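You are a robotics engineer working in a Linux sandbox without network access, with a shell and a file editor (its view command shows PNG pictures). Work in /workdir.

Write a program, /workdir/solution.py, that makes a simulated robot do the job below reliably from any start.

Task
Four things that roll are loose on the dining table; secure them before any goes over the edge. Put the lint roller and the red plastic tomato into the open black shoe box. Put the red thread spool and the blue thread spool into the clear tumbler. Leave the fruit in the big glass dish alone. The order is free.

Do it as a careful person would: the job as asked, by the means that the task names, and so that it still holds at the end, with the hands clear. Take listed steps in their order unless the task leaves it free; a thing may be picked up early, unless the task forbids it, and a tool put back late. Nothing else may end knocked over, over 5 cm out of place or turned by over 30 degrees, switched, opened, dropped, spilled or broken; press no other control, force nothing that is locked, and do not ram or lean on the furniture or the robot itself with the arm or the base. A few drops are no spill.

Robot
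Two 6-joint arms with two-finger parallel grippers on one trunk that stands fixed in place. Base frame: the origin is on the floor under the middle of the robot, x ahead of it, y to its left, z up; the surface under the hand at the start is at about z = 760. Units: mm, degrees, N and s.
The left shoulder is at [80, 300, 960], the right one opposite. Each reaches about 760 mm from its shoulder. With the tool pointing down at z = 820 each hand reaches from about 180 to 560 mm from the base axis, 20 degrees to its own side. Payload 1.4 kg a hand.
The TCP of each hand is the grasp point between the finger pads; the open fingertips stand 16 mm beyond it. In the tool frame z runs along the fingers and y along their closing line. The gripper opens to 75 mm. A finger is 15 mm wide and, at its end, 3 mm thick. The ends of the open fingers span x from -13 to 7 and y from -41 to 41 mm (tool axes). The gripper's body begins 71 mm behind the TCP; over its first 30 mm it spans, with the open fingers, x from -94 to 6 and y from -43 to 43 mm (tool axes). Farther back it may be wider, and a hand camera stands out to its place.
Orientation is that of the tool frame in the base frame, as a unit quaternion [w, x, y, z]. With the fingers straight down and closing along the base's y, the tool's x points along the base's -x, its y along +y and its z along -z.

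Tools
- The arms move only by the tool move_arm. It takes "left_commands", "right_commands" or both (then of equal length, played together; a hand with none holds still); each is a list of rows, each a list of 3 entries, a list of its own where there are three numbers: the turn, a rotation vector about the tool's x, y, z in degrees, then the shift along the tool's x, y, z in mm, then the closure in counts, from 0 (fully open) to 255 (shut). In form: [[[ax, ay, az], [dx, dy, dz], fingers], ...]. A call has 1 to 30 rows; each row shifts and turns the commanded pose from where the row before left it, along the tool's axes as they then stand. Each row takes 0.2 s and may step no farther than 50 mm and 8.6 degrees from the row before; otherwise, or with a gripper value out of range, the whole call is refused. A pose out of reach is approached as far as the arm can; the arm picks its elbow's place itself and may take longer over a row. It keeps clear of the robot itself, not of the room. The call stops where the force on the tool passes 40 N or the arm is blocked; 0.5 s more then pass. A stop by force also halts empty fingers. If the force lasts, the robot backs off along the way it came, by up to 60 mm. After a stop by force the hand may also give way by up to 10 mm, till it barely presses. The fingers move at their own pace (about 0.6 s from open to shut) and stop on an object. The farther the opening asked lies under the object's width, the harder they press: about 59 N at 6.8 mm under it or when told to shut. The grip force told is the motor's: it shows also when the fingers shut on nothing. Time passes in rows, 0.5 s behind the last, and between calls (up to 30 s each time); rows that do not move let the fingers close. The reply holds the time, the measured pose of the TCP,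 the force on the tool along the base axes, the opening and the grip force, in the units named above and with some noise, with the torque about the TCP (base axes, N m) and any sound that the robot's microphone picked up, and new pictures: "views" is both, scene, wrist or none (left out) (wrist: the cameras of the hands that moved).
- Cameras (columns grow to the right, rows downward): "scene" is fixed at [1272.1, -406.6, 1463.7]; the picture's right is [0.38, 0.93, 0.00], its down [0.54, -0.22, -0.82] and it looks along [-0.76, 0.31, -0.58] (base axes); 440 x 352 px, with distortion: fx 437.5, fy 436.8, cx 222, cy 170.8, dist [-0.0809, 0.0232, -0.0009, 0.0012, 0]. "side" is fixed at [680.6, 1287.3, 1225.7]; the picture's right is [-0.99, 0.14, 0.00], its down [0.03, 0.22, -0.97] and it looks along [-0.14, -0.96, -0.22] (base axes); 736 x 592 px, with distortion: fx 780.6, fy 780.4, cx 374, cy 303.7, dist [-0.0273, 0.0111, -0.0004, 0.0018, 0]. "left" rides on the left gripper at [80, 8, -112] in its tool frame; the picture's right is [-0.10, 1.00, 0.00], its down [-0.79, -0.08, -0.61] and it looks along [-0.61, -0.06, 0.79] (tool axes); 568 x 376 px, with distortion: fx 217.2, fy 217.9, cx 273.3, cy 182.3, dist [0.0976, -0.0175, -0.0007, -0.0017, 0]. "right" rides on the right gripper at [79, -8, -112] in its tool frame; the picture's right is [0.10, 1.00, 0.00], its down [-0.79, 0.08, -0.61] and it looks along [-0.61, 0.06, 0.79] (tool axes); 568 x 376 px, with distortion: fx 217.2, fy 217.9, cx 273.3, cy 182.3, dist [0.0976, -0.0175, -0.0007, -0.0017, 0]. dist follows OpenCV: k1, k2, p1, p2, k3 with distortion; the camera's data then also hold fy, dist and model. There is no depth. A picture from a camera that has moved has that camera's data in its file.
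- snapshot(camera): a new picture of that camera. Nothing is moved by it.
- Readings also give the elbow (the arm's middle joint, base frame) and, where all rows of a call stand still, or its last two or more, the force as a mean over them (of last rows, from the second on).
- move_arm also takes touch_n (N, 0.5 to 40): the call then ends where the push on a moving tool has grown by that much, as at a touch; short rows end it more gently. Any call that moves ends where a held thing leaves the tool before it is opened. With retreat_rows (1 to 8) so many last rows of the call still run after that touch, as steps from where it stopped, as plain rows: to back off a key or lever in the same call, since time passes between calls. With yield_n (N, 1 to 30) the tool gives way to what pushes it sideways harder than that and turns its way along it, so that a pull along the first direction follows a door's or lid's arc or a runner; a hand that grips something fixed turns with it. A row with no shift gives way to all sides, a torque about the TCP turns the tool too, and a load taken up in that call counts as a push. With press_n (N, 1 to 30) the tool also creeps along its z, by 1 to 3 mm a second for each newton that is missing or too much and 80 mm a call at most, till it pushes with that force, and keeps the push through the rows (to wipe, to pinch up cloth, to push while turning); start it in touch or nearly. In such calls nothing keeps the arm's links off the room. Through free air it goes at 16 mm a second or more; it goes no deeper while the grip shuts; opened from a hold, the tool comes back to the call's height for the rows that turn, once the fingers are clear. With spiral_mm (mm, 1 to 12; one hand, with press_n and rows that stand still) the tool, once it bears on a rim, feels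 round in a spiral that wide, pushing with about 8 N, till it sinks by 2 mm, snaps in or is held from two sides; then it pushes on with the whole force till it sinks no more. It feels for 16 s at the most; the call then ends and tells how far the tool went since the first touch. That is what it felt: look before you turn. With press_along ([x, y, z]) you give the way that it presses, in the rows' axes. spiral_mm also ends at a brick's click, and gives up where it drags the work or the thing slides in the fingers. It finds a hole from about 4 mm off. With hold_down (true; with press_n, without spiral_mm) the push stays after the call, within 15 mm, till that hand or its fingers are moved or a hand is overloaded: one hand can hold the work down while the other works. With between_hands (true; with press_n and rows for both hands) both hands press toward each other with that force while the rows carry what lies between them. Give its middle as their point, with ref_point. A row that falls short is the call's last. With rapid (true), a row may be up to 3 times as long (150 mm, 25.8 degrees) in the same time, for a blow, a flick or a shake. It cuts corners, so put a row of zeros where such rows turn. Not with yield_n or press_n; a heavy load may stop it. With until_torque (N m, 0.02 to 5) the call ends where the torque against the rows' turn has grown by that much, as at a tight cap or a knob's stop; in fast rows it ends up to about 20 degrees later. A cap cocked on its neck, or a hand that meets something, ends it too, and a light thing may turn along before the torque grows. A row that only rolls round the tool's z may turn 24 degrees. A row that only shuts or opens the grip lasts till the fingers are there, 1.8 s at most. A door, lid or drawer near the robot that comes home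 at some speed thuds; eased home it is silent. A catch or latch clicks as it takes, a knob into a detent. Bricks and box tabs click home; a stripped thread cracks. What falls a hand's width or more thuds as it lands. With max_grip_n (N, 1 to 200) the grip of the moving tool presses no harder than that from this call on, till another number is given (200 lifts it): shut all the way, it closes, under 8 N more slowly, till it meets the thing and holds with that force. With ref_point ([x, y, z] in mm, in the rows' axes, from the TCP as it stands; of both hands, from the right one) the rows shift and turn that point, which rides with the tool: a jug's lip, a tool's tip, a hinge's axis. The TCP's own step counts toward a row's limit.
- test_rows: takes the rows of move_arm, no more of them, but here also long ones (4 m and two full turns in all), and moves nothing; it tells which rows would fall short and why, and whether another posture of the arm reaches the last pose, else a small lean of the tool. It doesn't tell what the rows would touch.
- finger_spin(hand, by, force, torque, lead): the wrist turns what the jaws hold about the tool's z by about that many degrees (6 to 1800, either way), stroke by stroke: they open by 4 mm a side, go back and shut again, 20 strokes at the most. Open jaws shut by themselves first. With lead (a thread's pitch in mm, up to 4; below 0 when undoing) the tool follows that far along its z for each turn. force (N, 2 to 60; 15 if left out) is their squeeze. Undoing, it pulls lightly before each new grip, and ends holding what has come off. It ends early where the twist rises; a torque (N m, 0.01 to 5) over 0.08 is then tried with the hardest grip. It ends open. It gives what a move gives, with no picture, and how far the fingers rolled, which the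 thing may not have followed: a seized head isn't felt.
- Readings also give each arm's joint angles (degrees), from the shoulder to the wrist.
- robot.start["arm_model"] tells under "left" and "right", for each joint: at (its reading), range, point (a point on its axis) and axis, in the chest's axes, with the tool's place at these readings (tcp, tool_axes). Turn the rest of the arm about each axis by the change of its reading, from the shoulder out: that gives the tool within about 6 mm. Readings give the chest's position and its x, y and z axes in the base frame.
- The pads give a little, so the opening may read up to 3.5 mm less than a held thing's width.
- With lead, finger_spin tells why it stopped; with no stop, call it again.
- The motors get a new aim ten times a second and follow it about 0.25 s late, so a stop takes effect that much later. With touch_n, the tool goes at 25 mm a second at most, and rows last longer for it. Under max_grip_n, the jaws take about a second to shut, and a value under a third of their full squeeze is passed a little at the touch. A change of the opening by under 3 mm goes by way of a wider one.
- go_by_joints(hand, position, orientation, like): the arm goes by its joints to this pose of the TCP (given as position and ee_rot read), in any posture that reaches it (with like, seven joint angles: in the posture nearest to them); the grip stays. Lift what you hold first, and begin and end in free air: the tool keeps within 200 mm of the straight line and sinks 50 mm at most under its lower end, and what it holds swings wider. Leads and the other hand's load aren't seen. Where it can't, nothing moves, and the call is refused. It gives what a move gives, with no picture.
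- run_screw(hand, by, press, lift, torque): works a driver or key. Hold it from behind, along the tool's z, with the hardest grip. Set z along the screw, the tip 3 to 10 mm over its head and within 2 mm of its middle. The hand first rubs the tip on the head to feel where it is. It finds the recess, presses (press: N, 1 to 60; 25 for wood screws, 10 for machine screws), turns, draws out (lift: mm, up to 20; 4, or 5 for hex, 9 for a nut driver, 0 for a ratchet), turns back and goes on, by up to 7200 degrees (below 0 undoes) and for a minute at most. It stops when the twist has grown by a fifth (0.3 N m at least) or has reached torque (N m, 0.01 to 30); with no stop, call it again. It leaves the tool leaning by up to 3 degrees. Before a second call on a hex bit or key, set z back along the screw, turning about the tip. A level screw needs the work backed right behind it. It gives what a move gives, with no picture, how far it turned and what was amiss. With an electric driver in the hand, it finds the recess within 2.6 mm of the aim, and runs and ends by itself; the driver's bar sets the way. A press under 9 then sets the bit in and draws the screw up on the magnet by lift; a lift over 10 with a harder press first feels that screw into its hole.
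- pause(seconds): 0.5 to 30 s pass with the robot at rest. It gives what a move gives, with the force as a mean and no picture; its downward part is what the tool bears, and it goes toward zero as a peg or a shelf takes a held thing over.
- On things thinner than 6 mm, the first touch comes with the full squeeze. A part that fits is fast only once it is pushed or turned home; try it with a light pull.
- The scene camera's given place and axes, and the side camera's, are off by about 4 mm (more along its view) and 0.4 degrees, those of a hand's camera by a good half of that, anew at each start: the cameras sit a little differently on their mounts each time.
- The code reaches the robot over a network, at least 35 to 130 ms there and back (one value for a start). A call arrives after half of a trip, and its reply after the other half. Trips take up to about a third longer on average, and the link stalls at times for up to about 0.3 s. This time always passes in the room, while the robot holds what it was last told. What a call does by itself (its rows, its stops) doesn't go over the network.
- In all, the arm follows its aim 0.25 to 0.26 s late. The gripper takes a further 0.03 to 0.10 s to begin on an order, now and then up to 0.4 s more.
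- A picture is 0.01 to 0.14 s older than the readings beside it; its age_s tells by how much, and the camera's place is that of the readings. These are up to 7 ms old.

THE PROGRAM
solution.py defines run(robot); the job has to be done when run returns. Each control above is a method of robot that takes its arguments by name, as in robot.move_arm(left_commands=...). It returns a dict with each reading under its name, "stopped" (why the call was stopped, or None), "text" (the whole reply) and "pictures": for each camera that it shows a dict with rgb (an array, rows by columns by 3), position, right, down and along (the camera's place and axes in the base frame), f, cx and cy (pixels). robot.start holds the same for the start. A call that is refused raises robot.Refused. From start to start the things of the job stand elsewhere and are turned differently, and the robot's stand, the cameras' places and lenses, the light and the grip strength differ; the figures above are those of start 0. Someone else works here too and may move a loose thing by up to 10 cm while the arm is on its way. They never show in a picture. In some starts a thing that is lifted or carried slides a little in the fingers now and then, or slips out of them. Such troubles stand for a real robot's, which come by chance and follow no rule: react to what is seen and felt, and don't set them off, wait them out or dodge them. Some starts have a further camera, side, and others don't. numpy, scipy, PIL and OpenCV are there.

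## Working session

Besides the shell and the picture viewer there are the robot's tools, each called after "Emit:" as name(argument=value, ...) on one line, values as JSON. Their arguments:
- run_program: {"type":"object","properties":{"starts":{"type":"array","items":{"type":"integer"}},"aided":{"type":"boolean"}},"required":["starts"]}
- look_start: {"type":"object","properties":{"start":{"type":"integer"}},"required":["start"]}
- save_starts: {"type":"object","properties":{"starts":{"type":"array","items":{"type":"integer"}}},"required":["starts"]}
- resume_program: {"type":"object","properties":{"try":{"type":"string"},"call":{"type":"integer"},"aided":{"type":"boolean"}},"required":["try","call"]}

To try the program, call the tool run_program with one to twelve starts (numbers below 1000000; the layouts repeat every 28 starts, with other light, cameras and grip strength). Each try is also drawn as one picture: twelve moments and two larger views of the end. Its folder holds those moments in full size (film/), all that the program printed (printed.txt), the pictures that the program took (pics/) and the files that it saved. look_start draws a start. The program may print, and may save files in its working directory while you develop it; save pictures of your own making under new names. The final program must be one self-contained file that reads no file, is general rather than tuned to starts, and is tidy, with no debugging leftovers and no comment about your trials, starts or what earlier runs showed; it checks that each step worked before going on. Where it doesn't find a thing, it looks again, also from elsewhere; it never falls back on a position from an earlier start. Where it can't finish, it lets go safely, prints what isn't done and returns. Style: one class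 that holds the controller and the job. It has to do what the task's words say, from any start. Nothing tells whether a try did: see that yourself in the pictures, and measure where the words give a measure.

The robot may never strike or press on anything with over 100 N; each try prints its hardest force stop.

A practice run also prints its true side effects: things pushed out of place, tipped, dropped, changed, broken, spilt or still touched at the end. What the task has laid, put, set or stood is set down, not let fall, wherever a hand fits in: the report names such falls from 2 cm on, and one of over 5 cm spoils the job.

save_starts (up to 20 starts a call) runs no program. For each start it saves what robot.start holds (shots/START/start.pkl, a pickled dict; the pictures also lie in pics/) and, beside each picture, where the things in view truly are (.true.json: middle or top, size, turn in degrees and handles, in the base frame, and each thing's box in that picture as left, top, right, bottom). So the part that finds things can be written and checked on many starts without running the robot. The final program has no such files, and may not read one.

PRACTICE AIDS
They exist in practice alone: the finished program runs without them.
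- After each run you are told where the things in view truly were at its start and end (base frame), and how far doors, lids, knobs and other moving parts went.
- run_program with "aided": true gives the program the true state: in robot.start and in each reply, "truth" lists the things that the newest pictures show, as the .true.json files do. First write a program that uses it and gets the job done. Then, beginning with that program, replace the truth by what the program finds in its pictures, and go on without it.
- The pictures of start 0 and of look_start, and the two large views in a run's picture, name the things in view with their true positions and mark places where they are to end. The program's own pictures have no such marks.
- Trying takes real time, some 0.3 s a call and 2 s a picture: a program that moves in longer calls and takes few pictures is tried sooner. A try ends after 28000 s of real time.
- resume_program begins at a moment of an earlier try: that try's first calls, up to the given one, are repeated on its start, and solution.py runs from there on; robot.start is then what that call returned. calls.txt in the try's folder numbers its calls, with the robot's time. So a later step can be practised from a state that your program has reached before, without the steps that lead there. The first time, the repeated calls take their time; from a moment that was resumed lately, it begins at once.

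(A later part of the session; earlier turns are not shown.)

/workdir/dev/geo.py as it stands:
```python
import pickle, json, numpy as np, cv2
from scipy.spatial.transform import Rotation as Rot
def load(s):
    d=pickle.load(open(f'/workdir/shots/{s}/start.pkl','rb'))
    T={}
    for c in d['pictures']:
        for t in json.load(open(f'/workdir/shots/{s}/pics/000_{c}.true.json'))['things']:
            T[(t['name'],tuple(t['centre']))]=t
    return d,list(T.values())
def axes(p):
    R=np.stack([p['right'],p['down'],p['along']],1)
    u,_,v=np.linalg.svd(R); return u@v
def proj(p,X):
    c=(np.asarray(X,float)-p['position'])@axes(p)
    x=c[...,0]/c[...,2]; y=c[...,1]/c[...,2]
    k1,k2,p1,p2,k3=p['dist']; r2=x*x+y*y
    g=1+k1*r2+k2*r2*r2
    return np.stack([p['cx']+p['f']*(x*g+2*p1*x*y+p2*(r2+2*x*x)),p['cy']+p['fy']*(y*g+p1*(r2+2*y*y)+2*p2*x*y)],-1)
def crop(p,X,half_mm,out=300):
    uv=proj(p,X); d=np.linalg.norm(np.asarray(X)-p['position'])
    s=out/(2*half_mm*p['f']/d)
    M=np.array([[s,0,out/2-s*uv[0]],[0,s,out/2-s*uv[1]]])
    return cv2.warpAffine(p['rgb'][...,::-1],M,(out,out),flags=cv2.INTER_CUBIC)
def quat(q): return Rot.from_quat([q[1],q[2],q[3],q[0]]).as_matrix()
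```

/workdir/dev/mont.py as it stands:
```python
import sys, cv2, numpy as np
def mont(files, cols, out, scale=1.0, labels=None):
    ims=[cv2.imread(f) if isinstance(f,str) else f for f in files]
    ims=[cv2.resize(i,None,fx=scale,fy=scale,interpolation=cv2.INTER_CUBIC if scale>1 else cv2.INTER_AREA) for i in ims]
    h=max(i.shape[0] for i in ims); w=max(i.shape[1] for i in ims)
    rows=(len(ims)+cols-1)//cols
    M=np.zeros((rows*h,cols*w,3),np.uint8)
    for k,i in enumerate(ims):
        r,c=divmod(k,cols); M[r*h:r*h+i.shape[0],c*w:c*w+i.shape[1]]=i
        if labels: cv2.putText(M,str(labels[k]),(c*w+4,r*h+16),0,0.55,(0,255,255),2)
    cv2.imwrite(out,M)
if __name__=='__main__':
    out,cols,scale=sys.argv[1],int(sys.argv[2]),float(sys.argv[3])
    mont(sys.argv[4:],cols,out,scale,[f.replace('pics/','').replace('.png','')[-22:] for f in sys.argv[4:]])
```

View /workdir/dev/m1.png

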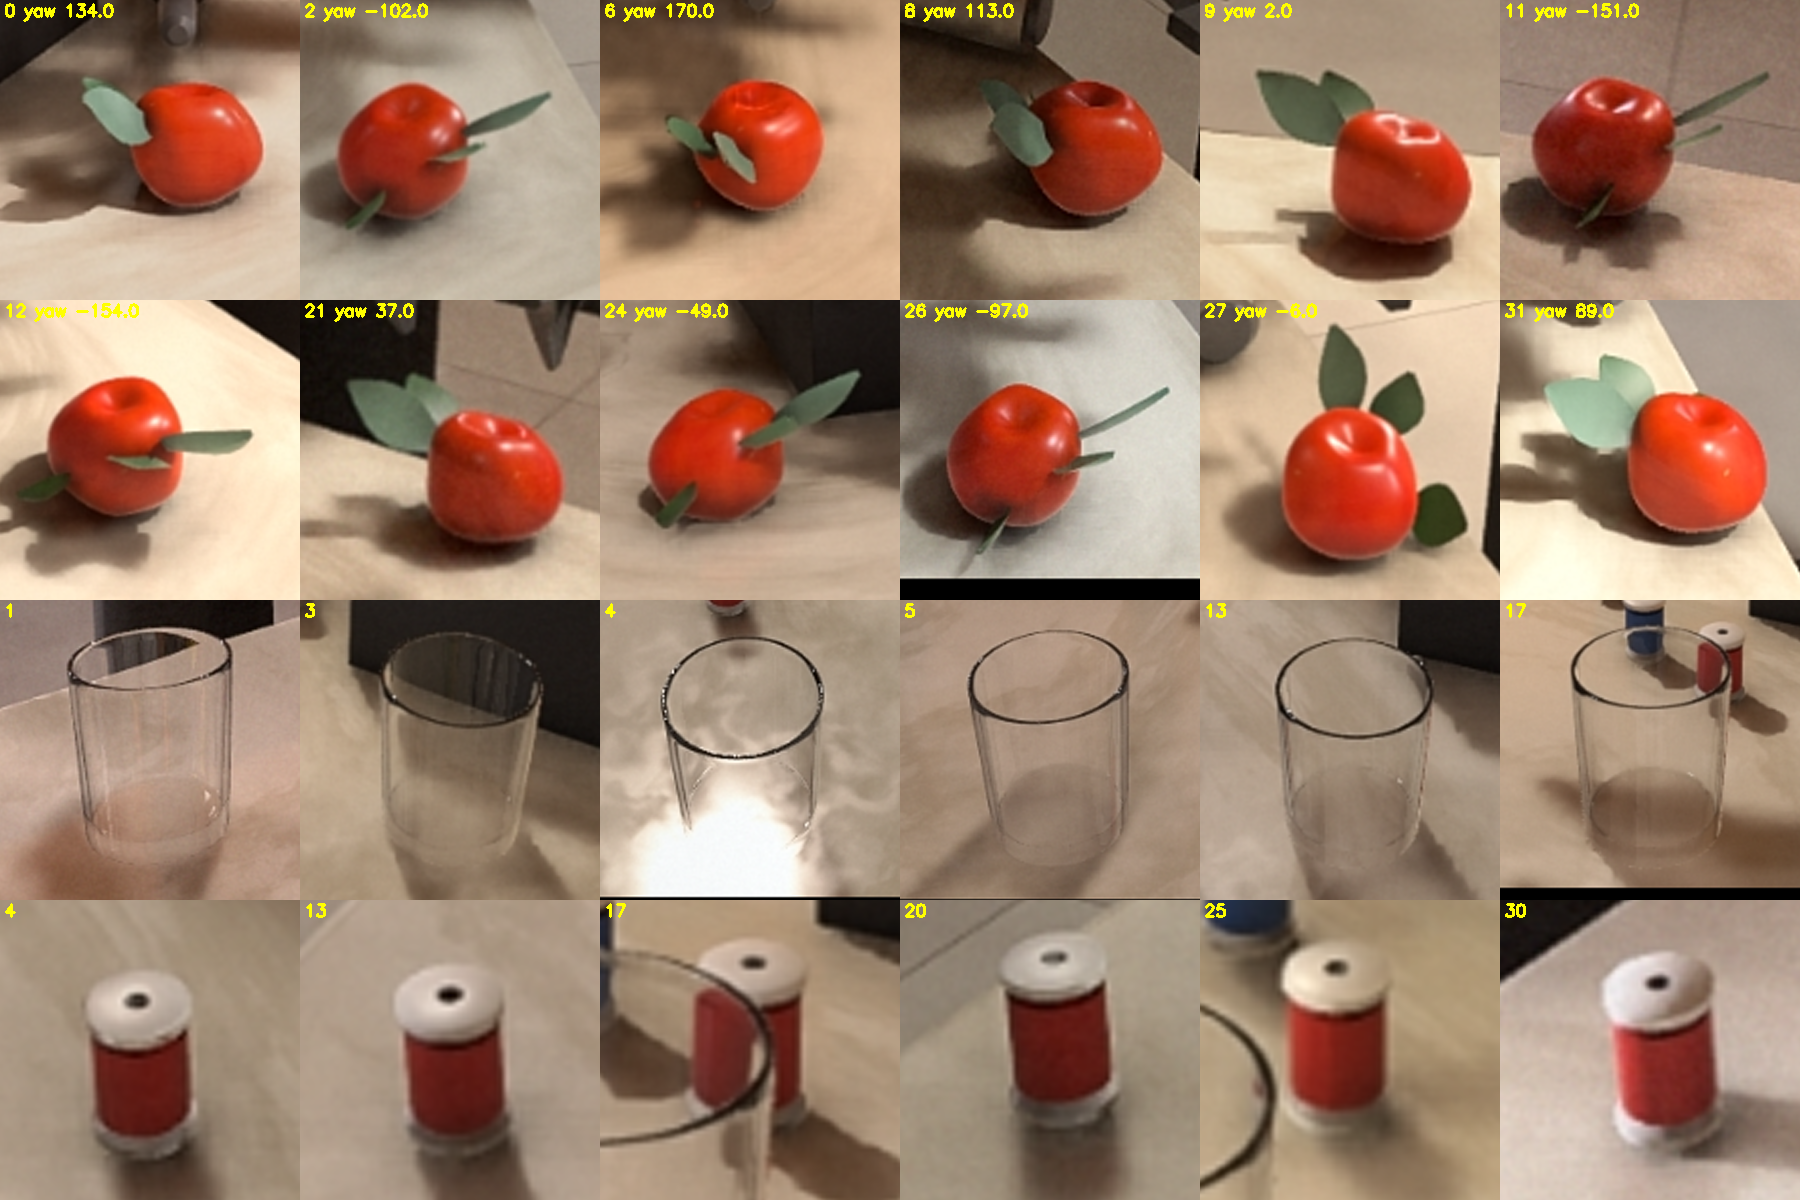

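View /workdir/dev/m2.png

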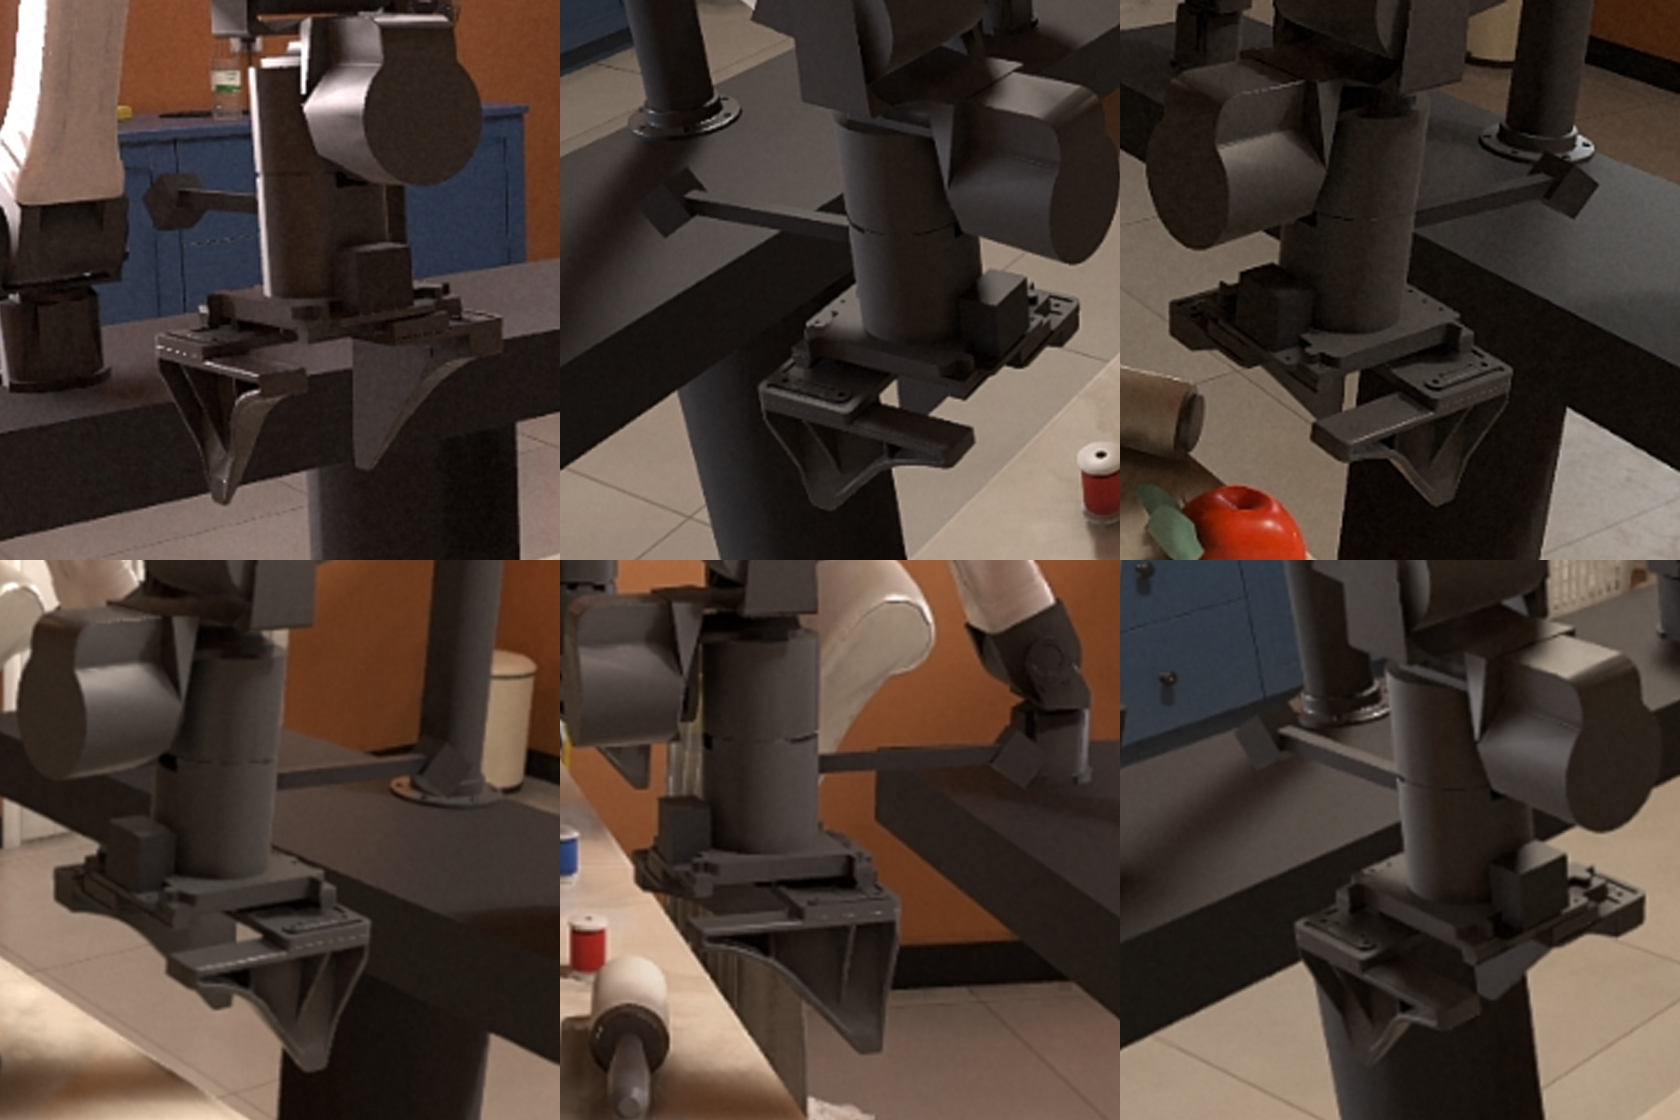

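```bash
cd /workdir; cat > dev/base.py <<'E'
import pickle, numpy as np, cv2
from scipy.spatial.transform import Rotation as Rot
def quat(q): return Rot.from_quat([q[1],q[2],q[3],q[0]]).as_matrix()
def rv(v): return Rot.from_rotvec(v,degrees=True).as_matrix()
BASE={'left':np.array([60.,300.]),'right':np.array([60.,-300.])}
DOWN=np.diag([-1.,1,-1])
def orient(az,tilt,roll=0,side=0):
    return rv([0,0,az])@rv([0,-tilt,0])@rv([side,0,0])@DOWN@rv([0,0,roll])
def azim(h,p): return np.degrees(np.arctan2(p[1]-BASE[h][1],p[0]-BASE[h][0]))
class B:
    def __init__(s,robot):
        s.r=robot; s.log=[('start',robot.start,None)]; s.last=robot.start
        s.cmd={h:(np.array(robot.start[h+'_position']),quat(robot.start[h+'_ee_rot'])) for h in BASE}
        s.g={h:0 for h in BASE}
    def pose(s,h): return np.array(s.last[h+'_position']),quat(s.last[h+'_ee_rot'])
    def rows(s,h,p,R,step=40,ang=8,n=None):
        p0,R0=s.cmd[h]; p=np.array(p,float)
        w=Rot.from_matrix(R0.T@R).as_rotvec(degrees=True)
        if n is None: n=int(max(1,np.ceil(np.linalg.norm(p-p0)/step),np.ceil(np.linalg.norm(w)/ang)))
        out=[]
        for i in range(n):
            Ri=R0@rv(w*i/n)
            out.append([(w/n).tolist(),(Ri.T@(p-p0)/n).tolist(),s.g[h]])
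        return out
    def call(s,tag,**k):
        o=s.r.move_arm(**k); s.last=o
        s.log.append((tag,o,{h:(s.cmd[h][0].copy(),s.cmd[h][1].copy()) for h in BASE}))
        for h in BASE:
            if h+'_commands' in k:
                p,R=s.pose(h)
                print(tag,h,'t',o['time_s'],'cmd',s.cmd[h][0].round(1),'err',(p-s.cmd[h][0]).round(1),Rot.from_matrix(R@s.cmd[h][1].T).as_rotvec(degrees=True).round(1),'F',o[h+'_contact_force'],'w',o[h+'_gripper_width'],o[h+'_finger_force'],o['stopped'] or '')
        return o
    def go(s,tag,views='none',step=40,ang=8,hold=0,extra={},**tg):
        n=max(len(s.rows(h,*tg[h],step,ang)) for h in tg)
        rows={h:s.rows(h,*tg[h],n=n)+[[[0,0,0],[0,0,0],s.g[h]]]*hold for h in tg}
        n+=hold
        for h in tg: s.cmd[h]=(np.array(tg[h][0],float),tg[h][1])
        for i in range(0,n,30):
            o=s.call(tag,views=views if i+30>=n else 'none',**{h+'_commands':rows[h][i:i+30] for h in tg},**extra)
        return o
    def grip(s,h,g,views='none',**k):
        s.g[h]=g
        return s.call('grip%d'%g,views=views,**{h+'_commands':[[[0,0,0],[0,0,0],g]]},**k)
    def snap(s,c):
        o=s.r.snapshot(camera=c); s.log.append(('snap',o,None)); return o
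    def save(s): pickle.dump(s.log,open('log.pkl','wb'))
    def truth(s):
        T={}
        for t in s.r.start['truth']:
            T.setdefault(t['name'],[]).append(t)
        return T
E
cat dev/base.py > solution.py; cat >> solution.py <<'E'
def run(robot):
    b=B(robot)
    try:
        print(type(robot.start['truth']), robot.start['truth'] if isinstance(robot.start['truth'],dict) else robot.start['truth'][:2])
        o=b.go('zero',left=b.cmd['left'],right=b.cmd['right']); print(o['text']); print(list(o))
        o=b.go('zero',left=b.cmd['left'],right=b.cmd['right'])
        def P(h,x,y,z,tilt,roll=0,side=0,daz=0):
            y=y if h=='left' else -y
            k=1 if h=='left' else -1
            return (np.array([x,y,z],float),orient(azim(h,[x,y])+k*daz,tilt,k*roll,k*side))
        seq=[(400,300,960,0),(400,220,1020,10),(450,200,1000,25),(520,200,960,20),(520,200,960,20,40),(520,200,960,20,-40),(620,200,960,40),(700,230,960,55),(560,300,960,35),(450,300,940,35,0,20),(450,300,940,20,0,-20),(400,200,940,0,70),(400,300,940,0)]
        for i,a in enumerate(seq):
            o=b.go('p%d'%i,views='wrist',left=P('left',*a),right=P('right',*a))
        b.go('hold',left=b.cmd['left'],right=b.cmd['right'],hold=5)
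        for g in (100,160,255):
            b.g['left']=g; b.g['right']=g
            b.go('g%d'%g,views='wrist',left=b.cmd['left'],right=b.cmd['right'],hold=4)
        o=b.snap('scene'); print(o['text']); print(list(o))
        for d in ([0,0,2],[0,0,2],[0,0,2],[0,0,-2],[0,0,-2],[0,0,-2],[2,0,0],[2,0,0],[2,0,0],[0,2,0],[0,2,0],[0,2,0],[0,-2,0],[0,-2,0],[0,-2,0]):
            b.go('small',right=(b.cmd['right'][0]+d,b.cmd['right'][1]))
        print(robot.test_rows(right_commands=[[[0,0,0],[-300,0,0],0]])['text'])
    finally:
        b.save()
E
```

```text
(no output)
```

Emit:
run_program(starts=[0,12], aided=true)

```text
start 0: the program ran to its end; ended at 43 s after 36 calls; force stops 0; side effects: none; picture: runs/003_start0/film.png
truly, at the start (base frame, mm): thread spool middle [460.0, -139.0, 781.0], turned 123.0 degrees; tumbler middle [704.0, -250.0, 806.0], turned -129.0 degrees; thread spool middle [441.0, -404.0, 781.0], turned -144.0 degrees; plastic tomato middle [526.0, 351.0, 796.0], turned 134.0 degrees; shoe box middle [702.0, 62.0, 818.0], turned 146.0 degrees; lint roller middle [467.0, 73.0, 785.0], turned -100.0 degrees; roll of the lint roller middle [458.0, 23.0, 785.0], turned to 0.0 degrees (shut 0.0, open 360.0)
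truly, at the end (base frame, mm): thread spool middle [460.0, -139.0, 781.0], turned 123.0 degrees; tumbler middle [704.0, -250.0, 806.0], turned -129.0 degrees; thread spool middle [441.0, -404.0, 781.0], turned -144.0 degrees; plastic tomato middle [526.0, 351.0, 796.0], turned 134.0 degrees; shoe box middle [702.0, 62.0, 818.0], turned 146.0 degrees; lint roller middle [467.0, 73.0, 785.0], turned -100.0 degrees; roll of the lint roller middle [458.0, 23.0, 785.0], turned to 0.0 degrees (shut 0.0, open 360.0)
truly, parts that move: roll of the lint roller turns from 0 (shut) to 360 (open) degrees: 0 at the start, 0 to 0 on the way, 0 at the end
-0.2 -0.6] F [0.2, -1.2, 0.8] w 46.0 0.0 
g100 right t 27.5 cmd [ 400. -300.  940.] err [-1.1  0.6  0.6] [-0.1 -0.3  0.6] F [-2.3, 0.4, -0.5] w 46.0 0.1 
g160 left t 29.3 cmd [400. 300. 940.] err [-0.1 -0.6  1.1] [ 0.1 -0.2 -0.6] F [0.3, 0.2, 0.1] w 27.9 0.1 
g160 right t 29.3 cmd [ 400. -300.  940.] err [-0.7  0.6  1.5] [ 0.  -0.2  0.5] F [0.3, 1.0, 0.9] w 27.9 0.1 
g255 left t 31.1 cmd [400. 300. 940.] err [-0.1 -0.6  1.1] [ 0.1 -0.2 -0.6] F [0.2, -0.7, 0.4] w 0.0 45.1 
g255 right t 31.1 cmd [ 400. -300.  940.] err [-0.3  0.7  1.4] [ 0.  -0.3  0.5] F [0.1, 0.0, 0.4] w 0.0 45.4 
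taken
['stopped', 'text', 'taken', 'truth', 'pictures']
small right t 32.0 cmd [ 400. -300.  942.] err [-1.   0.6  0. ] [ 0.  -0.1  0.2] F [-3.7, 0.6, -1.8] w 0.0 44.5 
small right t 32.8 cmd [ 400. -300.  944.] err [-1.   0.6 -1.3] [ 0.  -0.1  0.2] F [-3.2, 0.2, -1.7] w 0.0 45.3 
small right t 33.6 cmd [ 400. -300.  946.] err [-0.6  1.1 -1. ] [ 0.  -0.2  0.5] F [-6.1, 1.1, -2.5] w 0.0 45.0 
small right t 34.4 cmd [ 400. -300.  944.] err [-0.4  0.8  1. ] [ 0.  -0.2  0.3] F [-2.6, 0.0, -1.5] w 0.0 45.2 
small right t 35.2 cmd [ 400. -300.  942.] err [0.1 0.7 2.9] [ 0.  -0.3  0.3] F [-0.8, 0.7, 1.3] w 0.0 45.5 
small right t 36.0 cmd [ 400. -300.  940.] err [0.7 0.6 3.1] [ 0.  -0.5  0.3] F [2.4, -0.2, 2.1] w 0.0 44.9 
small right t 36.8 cmd [ 402. -300.  940.] err [-1.3  0.5  2.9] [ 0.  -0.5  0.3] F [-1.6, -0.1, -0.5] w 0.0 44.9 
small right t 37.6 cmd [ 404. -300.  940.] err [-1.6  0.1  1.5] [ 0.  -0.3  0.3] F [-8.7, 0.4, -2.2] w 0.0 45.3 
small right t 38.3 cmd [ 406. -300.  940.] err [-0.9  0.1  1.8] [ 0.  -0.5  0.3] F [-6.6, 0.8, -1.9] w 0.0 45.5 
small right t 39.1 cmd [ 406. -298.  940.] err [-0.7 -0.6  1.9] [ 0.  -0.6  0.2] F [-1.9, 0.5, 0.3] w 0.0 45.8 
small right t 39.9 cmd [ 406. -296.  940.] err [-0.5 -1.7  2.3] [ 0.  -0.6  0.1] F [1.8, -1.0, -0.4] w 0.0 45.0 
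small right t 40.7 cmd [ 406. -294.  940.] err [-0.6 -1.7  2. ] [ 0.  -0.6  0.1] F [-2.3, -0.6, 0.3] w 0.0 44.3 
small right t 41.5 cmd [ 406. -296.  940.] err [-0.5  0.   1.8] [ 0.  -0.5  0. ] F [-3.3, 0.1, -0.6] w 0.0 45.5 
small right t 42.3 cmd [ 406. -298.  940.] err [-0.6  0.9  1.6] [ 0.  -0.5 -0.1] F [-3.0, 0.7, 0.2] w 0.0 45.1 
small right t 43.1 cmd [ 406. -300.  940.] err [-0.7  1.8  1.8] [ 0.  -0.6 -0.2] F [-1.8, 0.7, -0.2] w 0.0 46.0 
right hand would fall short: row 1 (row 1: joint 4 at its end (1 is at the shoulder); short by 219.0 mm and 0.0 degrees; no clear posture reaches the last pose from here)

start 12: the program ran to its end; ended at 43 s after 36 calls; force stops 0; side effects: none; picture: runs/003_start12/film.png
truly, at the start (base frame, mm): thread spool middle [448.0, -189.0, 781.0], turned -33.0 degrees; tumbler middle [502.0, -277.0, 806.0], turned -109.0 degrees; thread spool middle [395.0, -155.0, 781.0], turned 52.0 degrees; plastic tomato middle [495.0, 411.0, 796.0], turned -154.0 degrees; shoe box middle [636.0, 16.0, 818.0], turned 67.0 degrees; lint roller middle [416.0, 7.0, 785.0], turned -110.0 degrees; roll of the lint roller middle [399.0, -41.0, 785.0], turned to 0.0 degrees (shut 0.0, open 360.0); remote control middle [460.0, -690.0, 769.0], turned -10.0 degrees
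truly, at the end (base frame, mm): thread spool middle [448.0, -189.0, 781.0], turned -33.0 degrees; tumbler middle [502.0, -277.0, 806.0], turned -109.0 degrees; thread spool middle [395.0, -155.0, 781.0], turned 52.0 degrees; plastic tomato middle [495.0, 411.0, 796.0], turned -154.0 degrees; shoe box middle [636.0, 16.0, 818.0], turned 67.0 degrees; lint roller middle [416.0, 7.0, 785.0], turned -110.0 degrees; roll of the lint roller middle [399.0, -41.0, 785.0], turned to 0.0 degrees (shut 0.0, open 360.0); remote control middle [460.0, -690.0, 769.0], turned -10.0 degrees
truly, parts that move: roll of the lint roller turns from 0 (shut) to 360 (open) degrees: 0 at the start, 0 to 0 on the way, 0 at the end
-2.2, -0.3, -1.0] w 46.1 0.1 
g100 right t 27.6 cmd [ 400. -300.  940.] err [-1.3  0.8  1.3] [-0.3 -0.1  0.3] F [-0.3, 0.5, 0.4] w 46.1 0.0 
g160 left t 29.4 cmd [400. 300. 940.] err [-1.  -0.4  1. ] [ 0.1 -0.3 -0.5] F [-0.7, -0.2, 0.2] w 28.1 0.1 
g160 right t 29.4 cmd [ 400. -300.  940.] err [-0.8  0.9  1.2] [-0.3 -0.3  0.5] F [0.2, 0.1, 0.2] w 28.1 0.1 
g255 left t 31.2 cmd [400. 300. 940.] err [-1.  -0.4  0.9] [ 0.1 -0.3 -0.5] F [-0.8, -1.6, 1.0] w 0.0 42.2 
g255 right t 31.2 cmd [ 400. -300.  940.] err [-1.9  0.7  1.3] [-0.2  0.   0.5] F [-3.7, -0.2, -1.0] w 0.0 42.2 
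taken
['stopped', 'text', 'taken', 'truth', 'pictures']
small right t 32.1 cmd [ 400. -300.  942.] err [-1.   0.5  1. ] [-0.2 -0.1  0.3] F [-6.0, 0.0, -1.9] w 0.0 41.3 
small right t 32.9 cmd [ 400. -300.  944.] err [-0.6  0.2  1.1] [-0.2 -0.1  0.3] F [-4.2, 0.6, -0.9] w 0.0 42.3 
small right t 33.7 cmd [ 400. -300.  946.] err [-0.5  0.4  1.3] [-0.2 -0.2  0.3] F [-3.8, 0.1, -1.4] w 0.0 41.4 
small right t 34.5 cmd [ 400. -300.  944.] err [-0.1  0.6  3.1] [-0.2 -0.3  0.3] F [-1.0, 0.6, 1.3] w 0.0 41.3 
small right t 35.3 cmd [ 400. -300.  942.] err [ 0.8 -0.3  4. ] [-0.2 -0.5  0.3] F [1.8, -0.1, 0.8] w 0.0 41.3 
small right t 36.1 cmd [ 400. -300.  940.] err [ 0.5 -0.1  4.5] [-0.2 -0.3  0.3] F [0.2, 0.9, 1.2] w 0.0 41.1 
small right t 37.0 cmd [ 402. -300.  940.] err [-1.6  0.   1.9] [-0.2  0.1  0.3] F [-8.2, 0.2, -2.6] w 0.0 42.1 
small right t 37.7 cmd [ 404. -300.  940.] err [-1.7  0.   1.3] [-0.2  0.   0.3] F [-4.5, 1.1, -0.8] w 0.0 41.8 
small right t 38.5 cmd [ 406. -300.  940.] err [-0.8  0.1  1.9] [-0.2 -0.1  0.3] F [-4.5, 0.8, -1.2] w 0.0 41.9 
small right t 39.3 cmd [ 406. -298.  940.] err [-0.6 -0.3  2. ] [-0.2 -0.2  0.3] F [-1.0, -0.9, 0.3] w 0.0 41.4 
small right t 40.1 cmd [ 406. -296.  940.] err [-0.5 -1.5  1.8] [-0.2 -0.2  0.1] F [-4.6, -0.9, -0.3] w 0.0 41.7 
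small right t 40.9 cmd [ 406. -294.  940.] err [-0.6 -1.9  2.1] [-0.2 -0.2  0.1] F [-4.1, -0.8, -1.3] w 0.0 41.6 
small right t 41.7 cmd [ 406. -296.  940.] err [-0.5 -0.5  1.8] [-0.2 -0.2  0. ] F [-3.9, -0.4, 0.0] w 0.0 41.4 
small right t 42.5 cmd [ 406. -298.  940.] err [-0.6  0.5  2. ] [-0.2 -0.2 -0.1] F [-1.9, -0.1, 0.0] w 0.0 42.2 
small right t 43.2 cmd [ 406. -300.  940.] err [-0.6  1.   2.1] [-0.2 -0.2 -0.2] F [-6.8, 1.9, -1.6] w 0.0 41.1 
right hand would fall short: row 1 (row 1: joint 4 at its end (1 is at the shoulder); short by 218.0 mm and 0.0 degrees; no clear posture reaches the last pose from here)
```

```bash
cd /workdir; ls -la runs/003_start0 runs/003_start0/pics | head -30; head -c 9000 runs/003_start0/printed.txt | tail -c 7500
```

```text
runs/003_start0:
total 24756
drwxr-xr-x 4 agent agent     4096 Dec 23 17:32 .
drwxr-xr-x 4 agent agent     4096 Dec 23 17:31 ..
-rw-r--r-- 1 agent agent      669 Jan  1  1970 calls.txt
drwxr-xr-x 2 agent agent     4096 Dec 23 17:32 film
-rw-r--r-- 1 agent agent  1150734 Jan  1  1970 film.png
-rw-r--r-- 1 agent agent 24159758 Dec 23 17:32 log.pkl
drwxr-xr-x 2 agent agent     4096 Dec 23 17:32 pics
-rw-r--r-- 1 agent agent     7748 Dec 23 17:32 printed.txt
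-rw-r--r-- 1 agent agent     4167 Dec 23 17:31 solution.py

runs/003_start0/pics:
total 10856
drwxr-xr-x 2 agent agent   4096 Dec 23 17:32 .
drwxr-xr-x 4 agent agent   4096 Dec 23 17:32 ..
-rw-r--r-- 1 agent agent    275 Jan  1  1970 000_left.json
-rw-r--r-- 1 agent agent 271522 Jan  1  1970 000_left.png
-rw-r--r-- 1 agent agent    276 Jan  1  1970 000_right.json
-rw-r--r-- 1 agent agent 292211 Jan  1  1970 000_right.png
-rw-r--r-- 1 agent agent    275 Jan  1  1970 000_scene.json
-rw-r--r-- 1 agent agent 203458 Jan  1  1970 000_scene.png
-rw-r--r-- 1 agent agent    275 Jan  1  1970 000_side.json
-rw-r--r-- 1 agent agent 558966 Jan  1  1970 000_side.png
-rw-r--r-- 1 agent agent    274 Jan  1  1970 003_left.json
-rw-r--r-- 1 agent agent 275150 Jan  1  1970 003_left.png
-rw-r--r-- 1 agent agent    278 Jan  1  1970 003_right.json
-rw-r--r-- 1 agent agent 297062 Jan  1  1970 003_right.png
-rw-r--r-- 1 agent agent    275 Jan  1  1970 004_left.json
-rw-r--r-- 1 agent agent 286057 Jan  1  1970 004_left.png
-129.0, 'tilt': 0, 'foot_top_z': [760.0, 852.0]}]
zero left t 0.8 cmd [397.9 302.8 885.4] err [0.  0.2 0. ] [0. 0. 0.] F [0.7, 0.0, -0.2] w 75.0 0.1 
zero right t 0.8 cmd [ 397.6 -302.3  884.4] err [ 0.  -0.2  0. ] [ 0.  -0.  -0.1] F [-0.2, -0.2, 0.1] w 75.0 0.1 
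time_s: 0.8
left_position: [397.9, 303.0, 885.4]
left_ee_rot: [0.002, 0.0, 1.0, 0.003]
left_contact_force: [0.7, 0.0, -0.2]
left_mean force: [-0.06, 0.02, -0.11]
left_wrist_torque: [-0.01, 0.02, -0.02]
left_gripper_width: 75.0
left_finger_force: 0.1
left_joint angles: [-0.3, 26.7, 0.0, 93.1, 59.9, 90.3, -0.3]
left_elbow: [199.0, 300.9, 1196.2]
right_position: [397.6, -302.5, 884.4]
right_ee_rot: [0.002, 0.0, 1.0, -0.002]
right_contact_force: [-0.2, -0.2, 0.1]
right_mean force: [-0.16, -0.15, 0.22]
right_wrist_torque: [0.01, 0.01, -0.01]
right_gripper_width: 75.0
right_finger_force: 0.1
right_joint angles: [-0.2, 26.8, 0.0, 93.3, 59.8, 90.3, -0.3]
right_elbow: [199.0, -301.1, 1195.9]
left joints allow a turn about the tool's z of: [120.0, -120.0]
right joints allow a turn about the tool's z of: [120.0, -120.0]
chest position: [0.1, 0.1, 960.1]
chest axes: [[1.0, 0.0, 0.0], [0.0, 1.0, 0.0], [0.0, 0.0, 1.0]]
['stopped', 'text', 'time_s', 'left_position', 'left_ee_rot', 'left_contact_force', 'left_mean force', 'left_wrist_torque', 'left_gripper_width', 'left_finger_force', 'left_joint angles', 'left_elbow', 'right_position', 'right_ee_rot', 'right_contact_force', 'right_mean force', 'right_wrist_torque', 'right_gripper_width', 'right_finger_force', 'right_joint angles', 'right_elbow', "left joints allow a turn about the tool's z of", "right joints allow a turn about the tool's z of", 'chest position', 'chest axes', 'truth', 'pictures']
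zero left t 1.6 cmd [397.9 302.8 885.4] err [0.  0.2 0. ] [0. 0. 0.] F [0.3, -0.5, -1.1] w 75.0 0.1 
zero right t 1.6 cmd [ 397.6 -302.3  884.4] err [ 0.  -0.2  0. ] [ 0.  -0.  -0.1] F [-0.8, 0.5, -0.6] w 75.0 0.0 
p0 left t 2.6 cmd [400. 300. 960.] err [-0.3  2.4 -7. ] [ 0.3  1.  -0.1] F [2.0, 1.0, -2.2] w 75.0 0.1 
p0 right t 2.6 cmd [ 400. -300.  960.] err [-2.1 -0.9 -4.4] [-0.1  0.8  0.1] F [-2.5, 0.2, -1.8] w 75.0 0.1 
p1 left t 3.9 cmd [ 400.  220. 1020.] err [ 0.   0.1 -5.6] [-0.   0.8  0.1] F [-5.8, 1.5, -4.3] w 75.0 0.0 
p1 right t 3.9 cmd [ 400. -220. 1020.] err [-0.7 -1.5 -3.9] [-0.1  0.9 -0.2] F [5.3, 2.1, 2.1] w 75.0 0.1 
p2 left t 4.9 cmd [ 450.  200. 1000.] err [ 1.2  0.9 -4.6] [0.2 0.7 0.2] F [2.6, -0.5, 0.4] w 75.0 0.1 
p2 right t 4.9 cmd [ 450. -200. 1000.] err [ 1.1 -1.9 -2.7] [ 0.   1.1 -0.3] F [5.1, 1.3, 3.2] w 75.0 0.2 
p3 left t 6.1 cmd [520. 200. 960.] err [-1.8 -0.5  2.7] [-0.2 -0.6 -0.1] F [-9.4, 2.0, -4.4] w 75.0 0.0 
p3 right t 6.1 cmd [ 520. -200.  960.] err [-0.6  0.4  1.7] [-0.  -0.5  0.1] F [-8.8, -2.0, -4.1] w 75.0 0.1 
p4 left t 7.9 cmd [520. 200. 960.] err [-0.7 -0.3 -5.9] [-0.1  1.   0.4] F [-5.1, 1.6, -3.8] w 75.0 0.2 
p4 right t 7.9 cmd [ 520. -200.  960.] err [ 0.2 -2.2 -6.3] [ 0.1  1.  -0.5] F [8.7, 2.0, 2.4] w 75.0 0.1 
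p5 left t 10.8 cmd [520. 200. 960.] err [-0.5 -0.8 -6.1] [ 0.6  0.8 -0.3] F [10.6, -2.8, 3.1] w 75.0 0.0 
p5 right t 10.8 cmd [ 520. -200.  960.] err [-0.2  0.8 -5.9] [-0.8  0.9  0.4] F [10.2, 1.5, 2.9] w 75.0 0.0 
p6 left t 12.6 cmd [620. 200. 960.] err [0.5 1.5 4.5] [ 0.1 -0.4  0.4] F [-2.8, 0.3, 0.4] w 75.0 0.1 
p6 right t 12.6 cmd [ 620. -200.  960.] err [-2.3 -1.6  2.8] [-0.1  0.2 -0.8] F [-8.4, -1.2, -2.3] w 75.0 0.1 
p7 left t 13.9 cmd [700. 230. 960.] err [-3.1 -2.5  2.7] [ 0.1  0.  -0.2] F [3.2, -0.2, 0.0] w 75.0 0.0 
p7 right t 13.9 cmd [ 700. -230.  960.] err [-2.9  1.4  2.3] [-0.1  0.3 -0.1] F [-6.1, 0.3, -0.5] w 75.0 0.0 
p8 left t 15.3 cmd [560. 300. 960.] err [ 1.8 -0.4 -4.3] [ 0.1 -0.1 -0.1] F [9.0, -0.6, 1.1] w 75.0 0.1 
p8 right t 15.3 cmd [ 560. -300.  960.] err [ 3.8  1.7 -3.8] [ 0. -0.  0.] F [7.2, 0.4, 1.8] w 75.0 0.0 
p9 left t 16.5 cmd [450. 300. 940.] err [-0.6  1.7 -1.5] [-0.1  0.9 -0.4] F [6.2, 0.3, 1.3] w 75.0 0.1 
p9 right t 16.5 cmd [ 450. -300.  940.] err [ 1.1  0.2 -2.1] [0.2 0.6 0.2] F [6.0, 1.2, 1.3] w 75.0 0.1 
p10 left t 18.3 cmd [450. 300. 940.] err [-1.  -1.   1.4] [ 0.2 -0.4  0. ] F [-6.5, -2.9, -2.5] w 75.0 0.0 
p10 right t 18.3 cmd [ 450. -300.  940.] err [-1.2  0.4  0.9] [-0.4 -0.1 -0.3] F [-4.6, 1.9, -2.2] w 75.0 0.1 
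p11 left t 21.1 cmd [400. 200. 940.] err [ 1.1 -1.6  1.5] [-0.5 -0.2  0.4] F [-2.1, 1.8, -0.6] w 75.0 0.1 
p11 right t 21.1 cmd [ 400. -200.  940.] err [2.1 1.2 1.7] [ 0.4 -0.6 -0.2] F [4.6, 1.8, 1.5] w 75.0 0.0 
p12 left t 23.9 cmd [400. 300. 940.] err [-0.1 -0.9  1.2] [ 0.  -0.2 -0.6] F [0.2, -0.7, -0.6] w 75.0 0.1 
p12 right t 23.9 cmd [ 400. -300.  940.] err [-1.4  0.5  0.8] [-0.1 -0.2  0.6] F [-1.9, 0.9, -2.8] w 75.0 0.1 
hold left t 25.8 cmd [400. 300. 940.] err [-0.2 -0.7  1.1] [ 0.1 -0.2 -0.6] F [-2.3, -0.2, -0.6] w 75.0 0.1 
hold right t 25.8 cmd [ 400. -300.  940.] err [-1.2  0.5  0.6] [-0.1 -0.2  0.6] F [-2.2, -0.6, -1.5] w 75.0 0.0 
g100 left t 27.5 cmd [400. 300. 940.] err [-0.1 -0.7  1.1] [ 0.1 -0.2 -0.6] F [0.2, -1.2, 0.8] w 46.0 0.0 
g100 right t 27.5 cmd [ 400. -300.  940.] err [-1.1  0.6  0.6] [-0.1 -0.3  0.6] F [-2.3, 0.4, -0.5] w 46.0 0.1 
g160 left t 29.3 cmd [400. 300. 940.] err [-0.1 -0.6  1.1] [ 0.1 -0.2 -0.6] F [0.3, 0.2, 0.1] w 27.9 0.1 
g160 right t 29.3 cmd [ 400. -300.  940.] err [-0.7  0.6  1.5] [ 0.  -0.2  0.5] F [0.3, 1.0, 0.9] w 27.9 0.1 
g255 left t 31.1 cmd [400. 300. 940.] err [-0.1 -0.6  1.1] [ 0.1 -0.2 -0.6] F [0.2, -0.7, 0.4] w 0.0 45.1 
g255 right t 31.1 cmd [ 400. -300.  940.] err [-0.3  0.7  1.4] [ 0.  -0.3  0.5] F [0.1, 0.0, 0.4] w 0.0 45.4 
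taken
['stopped', 'text', 'taken', 'truth', 'pictures']
small right t 32.0 cmd [ 400. -300.  942.] err [-1.   0.6  0. ] [ 0.  -0.1  0.2] F [-3.7, 0.6, -1.8] w 0.0 44.5 
small right t 32.8 cmd [ 400. -300.  944.] err [-1.   0.6 -1.3] [ 0.  -0.1  0.2] F [-3.2, 0.2, -1.7] w 0.0 45.3 
small right t 33.6 cmd [ 400. -300.  946.] err [-0.6  1.1 -1. ] [ 0.  -0.2  0.5] F [-6.1, 1.1, -2.5] w 0.0 45.0 
small right t 34.4 cmd [ 400. -300.  944.] err [-0.4  0.8  1. ] [ 0.  -0.2  0.3] F [-2.6, 0.0, -1.5] w 0.0 45.2 
small right t 35.2 cmd [ 400. -300.  942.] err [0.1 0.7 2.9] [ 0.  -0.3  0.3] F [-0.8, 0.7, 1.3] w 0.0 45.5 
small right t 36.0 cmd [ 400. -300.  940.] err [0.7 0.6 3.1] [ 0.  -0.5  0.3] F [2.4, -0.2, 2.1] w 0.0 44.9 
small right t 36.8 cmd [ 402. -300.  940.] err [-1.3  0.5  2.9] [ 0.  -0.5  0.3] F [-1.6, -0.1, -0.5] w 0.0 44.9 
small right t 37.6 cmd [ 404. -300.  940.] err [-1.6  0.1  1.5] [ 0.  -0.3  0.3] F [-8.7, 0.4, -2.2] w 0.0 45.3 
small right t 38.3 cmd [ 406. -300.  940.] err [-0.9  0.1  1.8] [ 0.  -0.5  0.3] F [-6.6, 0.8, -1.9] w 0.0 45.5 
small right t 39.1 cmd [ 406. -298.  940.] err [-0.7 -0.6  1.9] [ 0.  -0.6  0.2] F [-1.9, 0.5, 0.3] w 0.0 45.8 
small right t 39.9 cmd [ 406. -296.  940.] err [-0.5 -1.7  2.3] [ 0.  -0.6  0.1] F [1.8, -1.0, -0.4] w 0.0 45.0 
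small right t 40.7 cmd [ 406. -294.  940.] err [-0.6 -1.7  2. ] [ 0.  -0.6  0.1] F [-2.3, -0.6, 0.3] w 0.0 44.3 
small right t 41.5 cmd [ 406. -296.  940.] err [-0.5  0.   1.8] [ 0.  -0.5  0. ] F [-3.3, 0.1, -0.6] w 0.0 45.5 
small right t 42.3 cmd [ 406. -298.  940.] err [-0.6  0.9  1.6] [ 0.  -0.5 -0.1] F [-3.0, 0.7, 0.2] w 0.0 45.1 
small right t 43.1 cmd [ 406. -300.  940.] err [-0.7  1.8  1.8] [ 0.  -0.6 -0.2] F [-1.8, 0.7, -0.2] w 0.0 46.0 
right hand would fall short: row 1 (row 1: joint 4 at its end (1 is at the shoulder); short by 219.0 mm and 0.0 degrees; no clear posture reaches the last pose from here)
```

```bash
cd /workdir; python3 dev/mont.py dev/m1.png 4 0.8 $(ls runs/003_start0/pics/*right.png | head -16)
```

```text
(no output)
```

View /workdir/dev/m1.png

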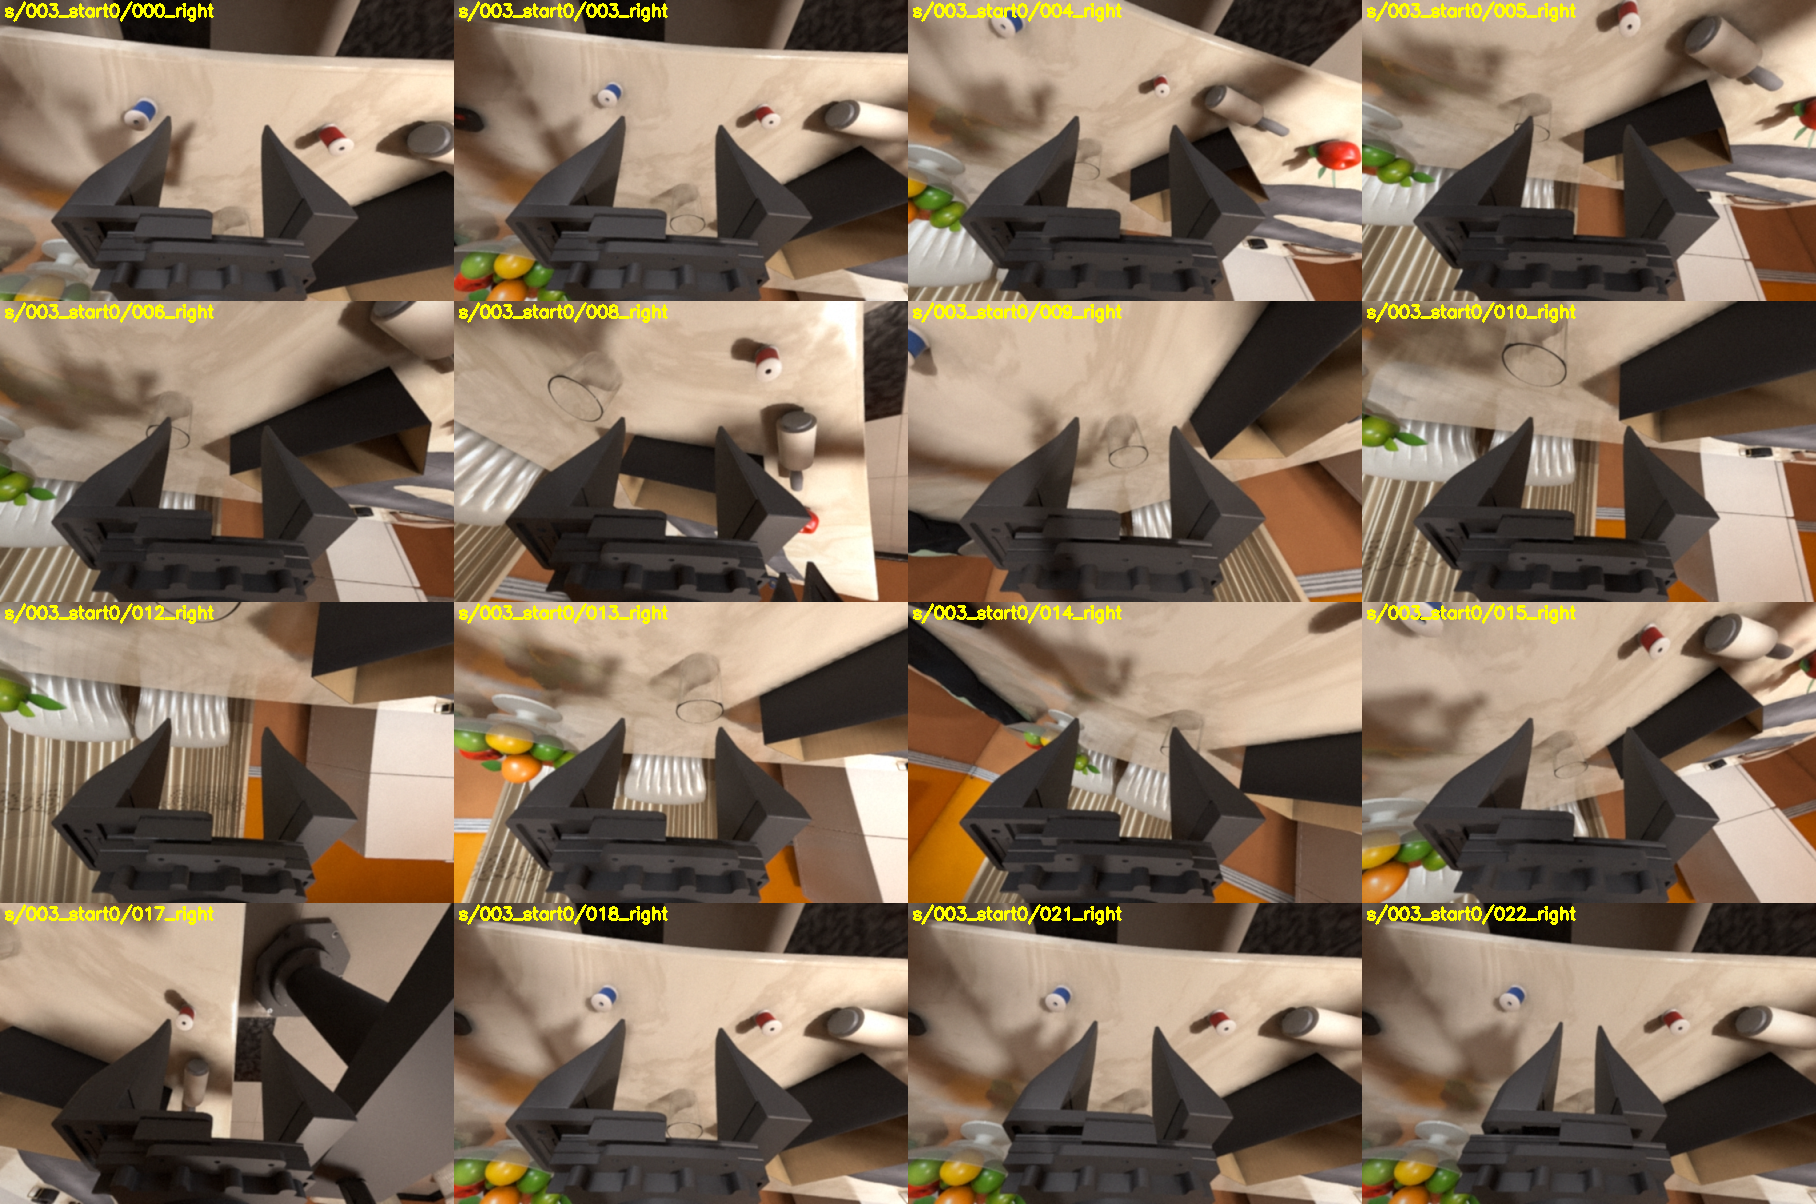

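```bash
cd /workdir; cat > dev/t1.py <<'E'
import sys; sys.path.insert(0,'dev')
from geo import *; from mont import mont
ims=[];L=[]
for s in [2,8,9,13,16,12,1,4]:
    d,T=load(s); p=d['pictures']['side']
    t=[t for t in T if t['name']=='lint roller'][0]
    ims.append(crop(p,t['centre'],120,450)); L.append(f"{s} yaw {t['yaw']}")
for s in [3,5]:
    d,T=load(s); p=d['pictures']['side']
    t=[t for t in T if t['name']=='shoe box'][0]
    ims.append(crop(p,t['centre'],170,450)); L.append(f"{s} yaw {t['yaw']}")
for s in [1,8]:
    d,T=load(s); p=d['pictures']['left']
    ims.append(cv2.resize(p['rgb'][40:265,:225,::-1],None,fx=2,fy=2,interpolation=cv2.INTER_CUBIC)); L.append('')
mont(ims,4,'dev/m1.png',1,L)
E
python3 dev/t1.py; python3 dev/mont.py dev/m2.png 4 0.8 $(ls runs/003_start12/pics/*left.png | head -12)
```

```text
(no output)
```

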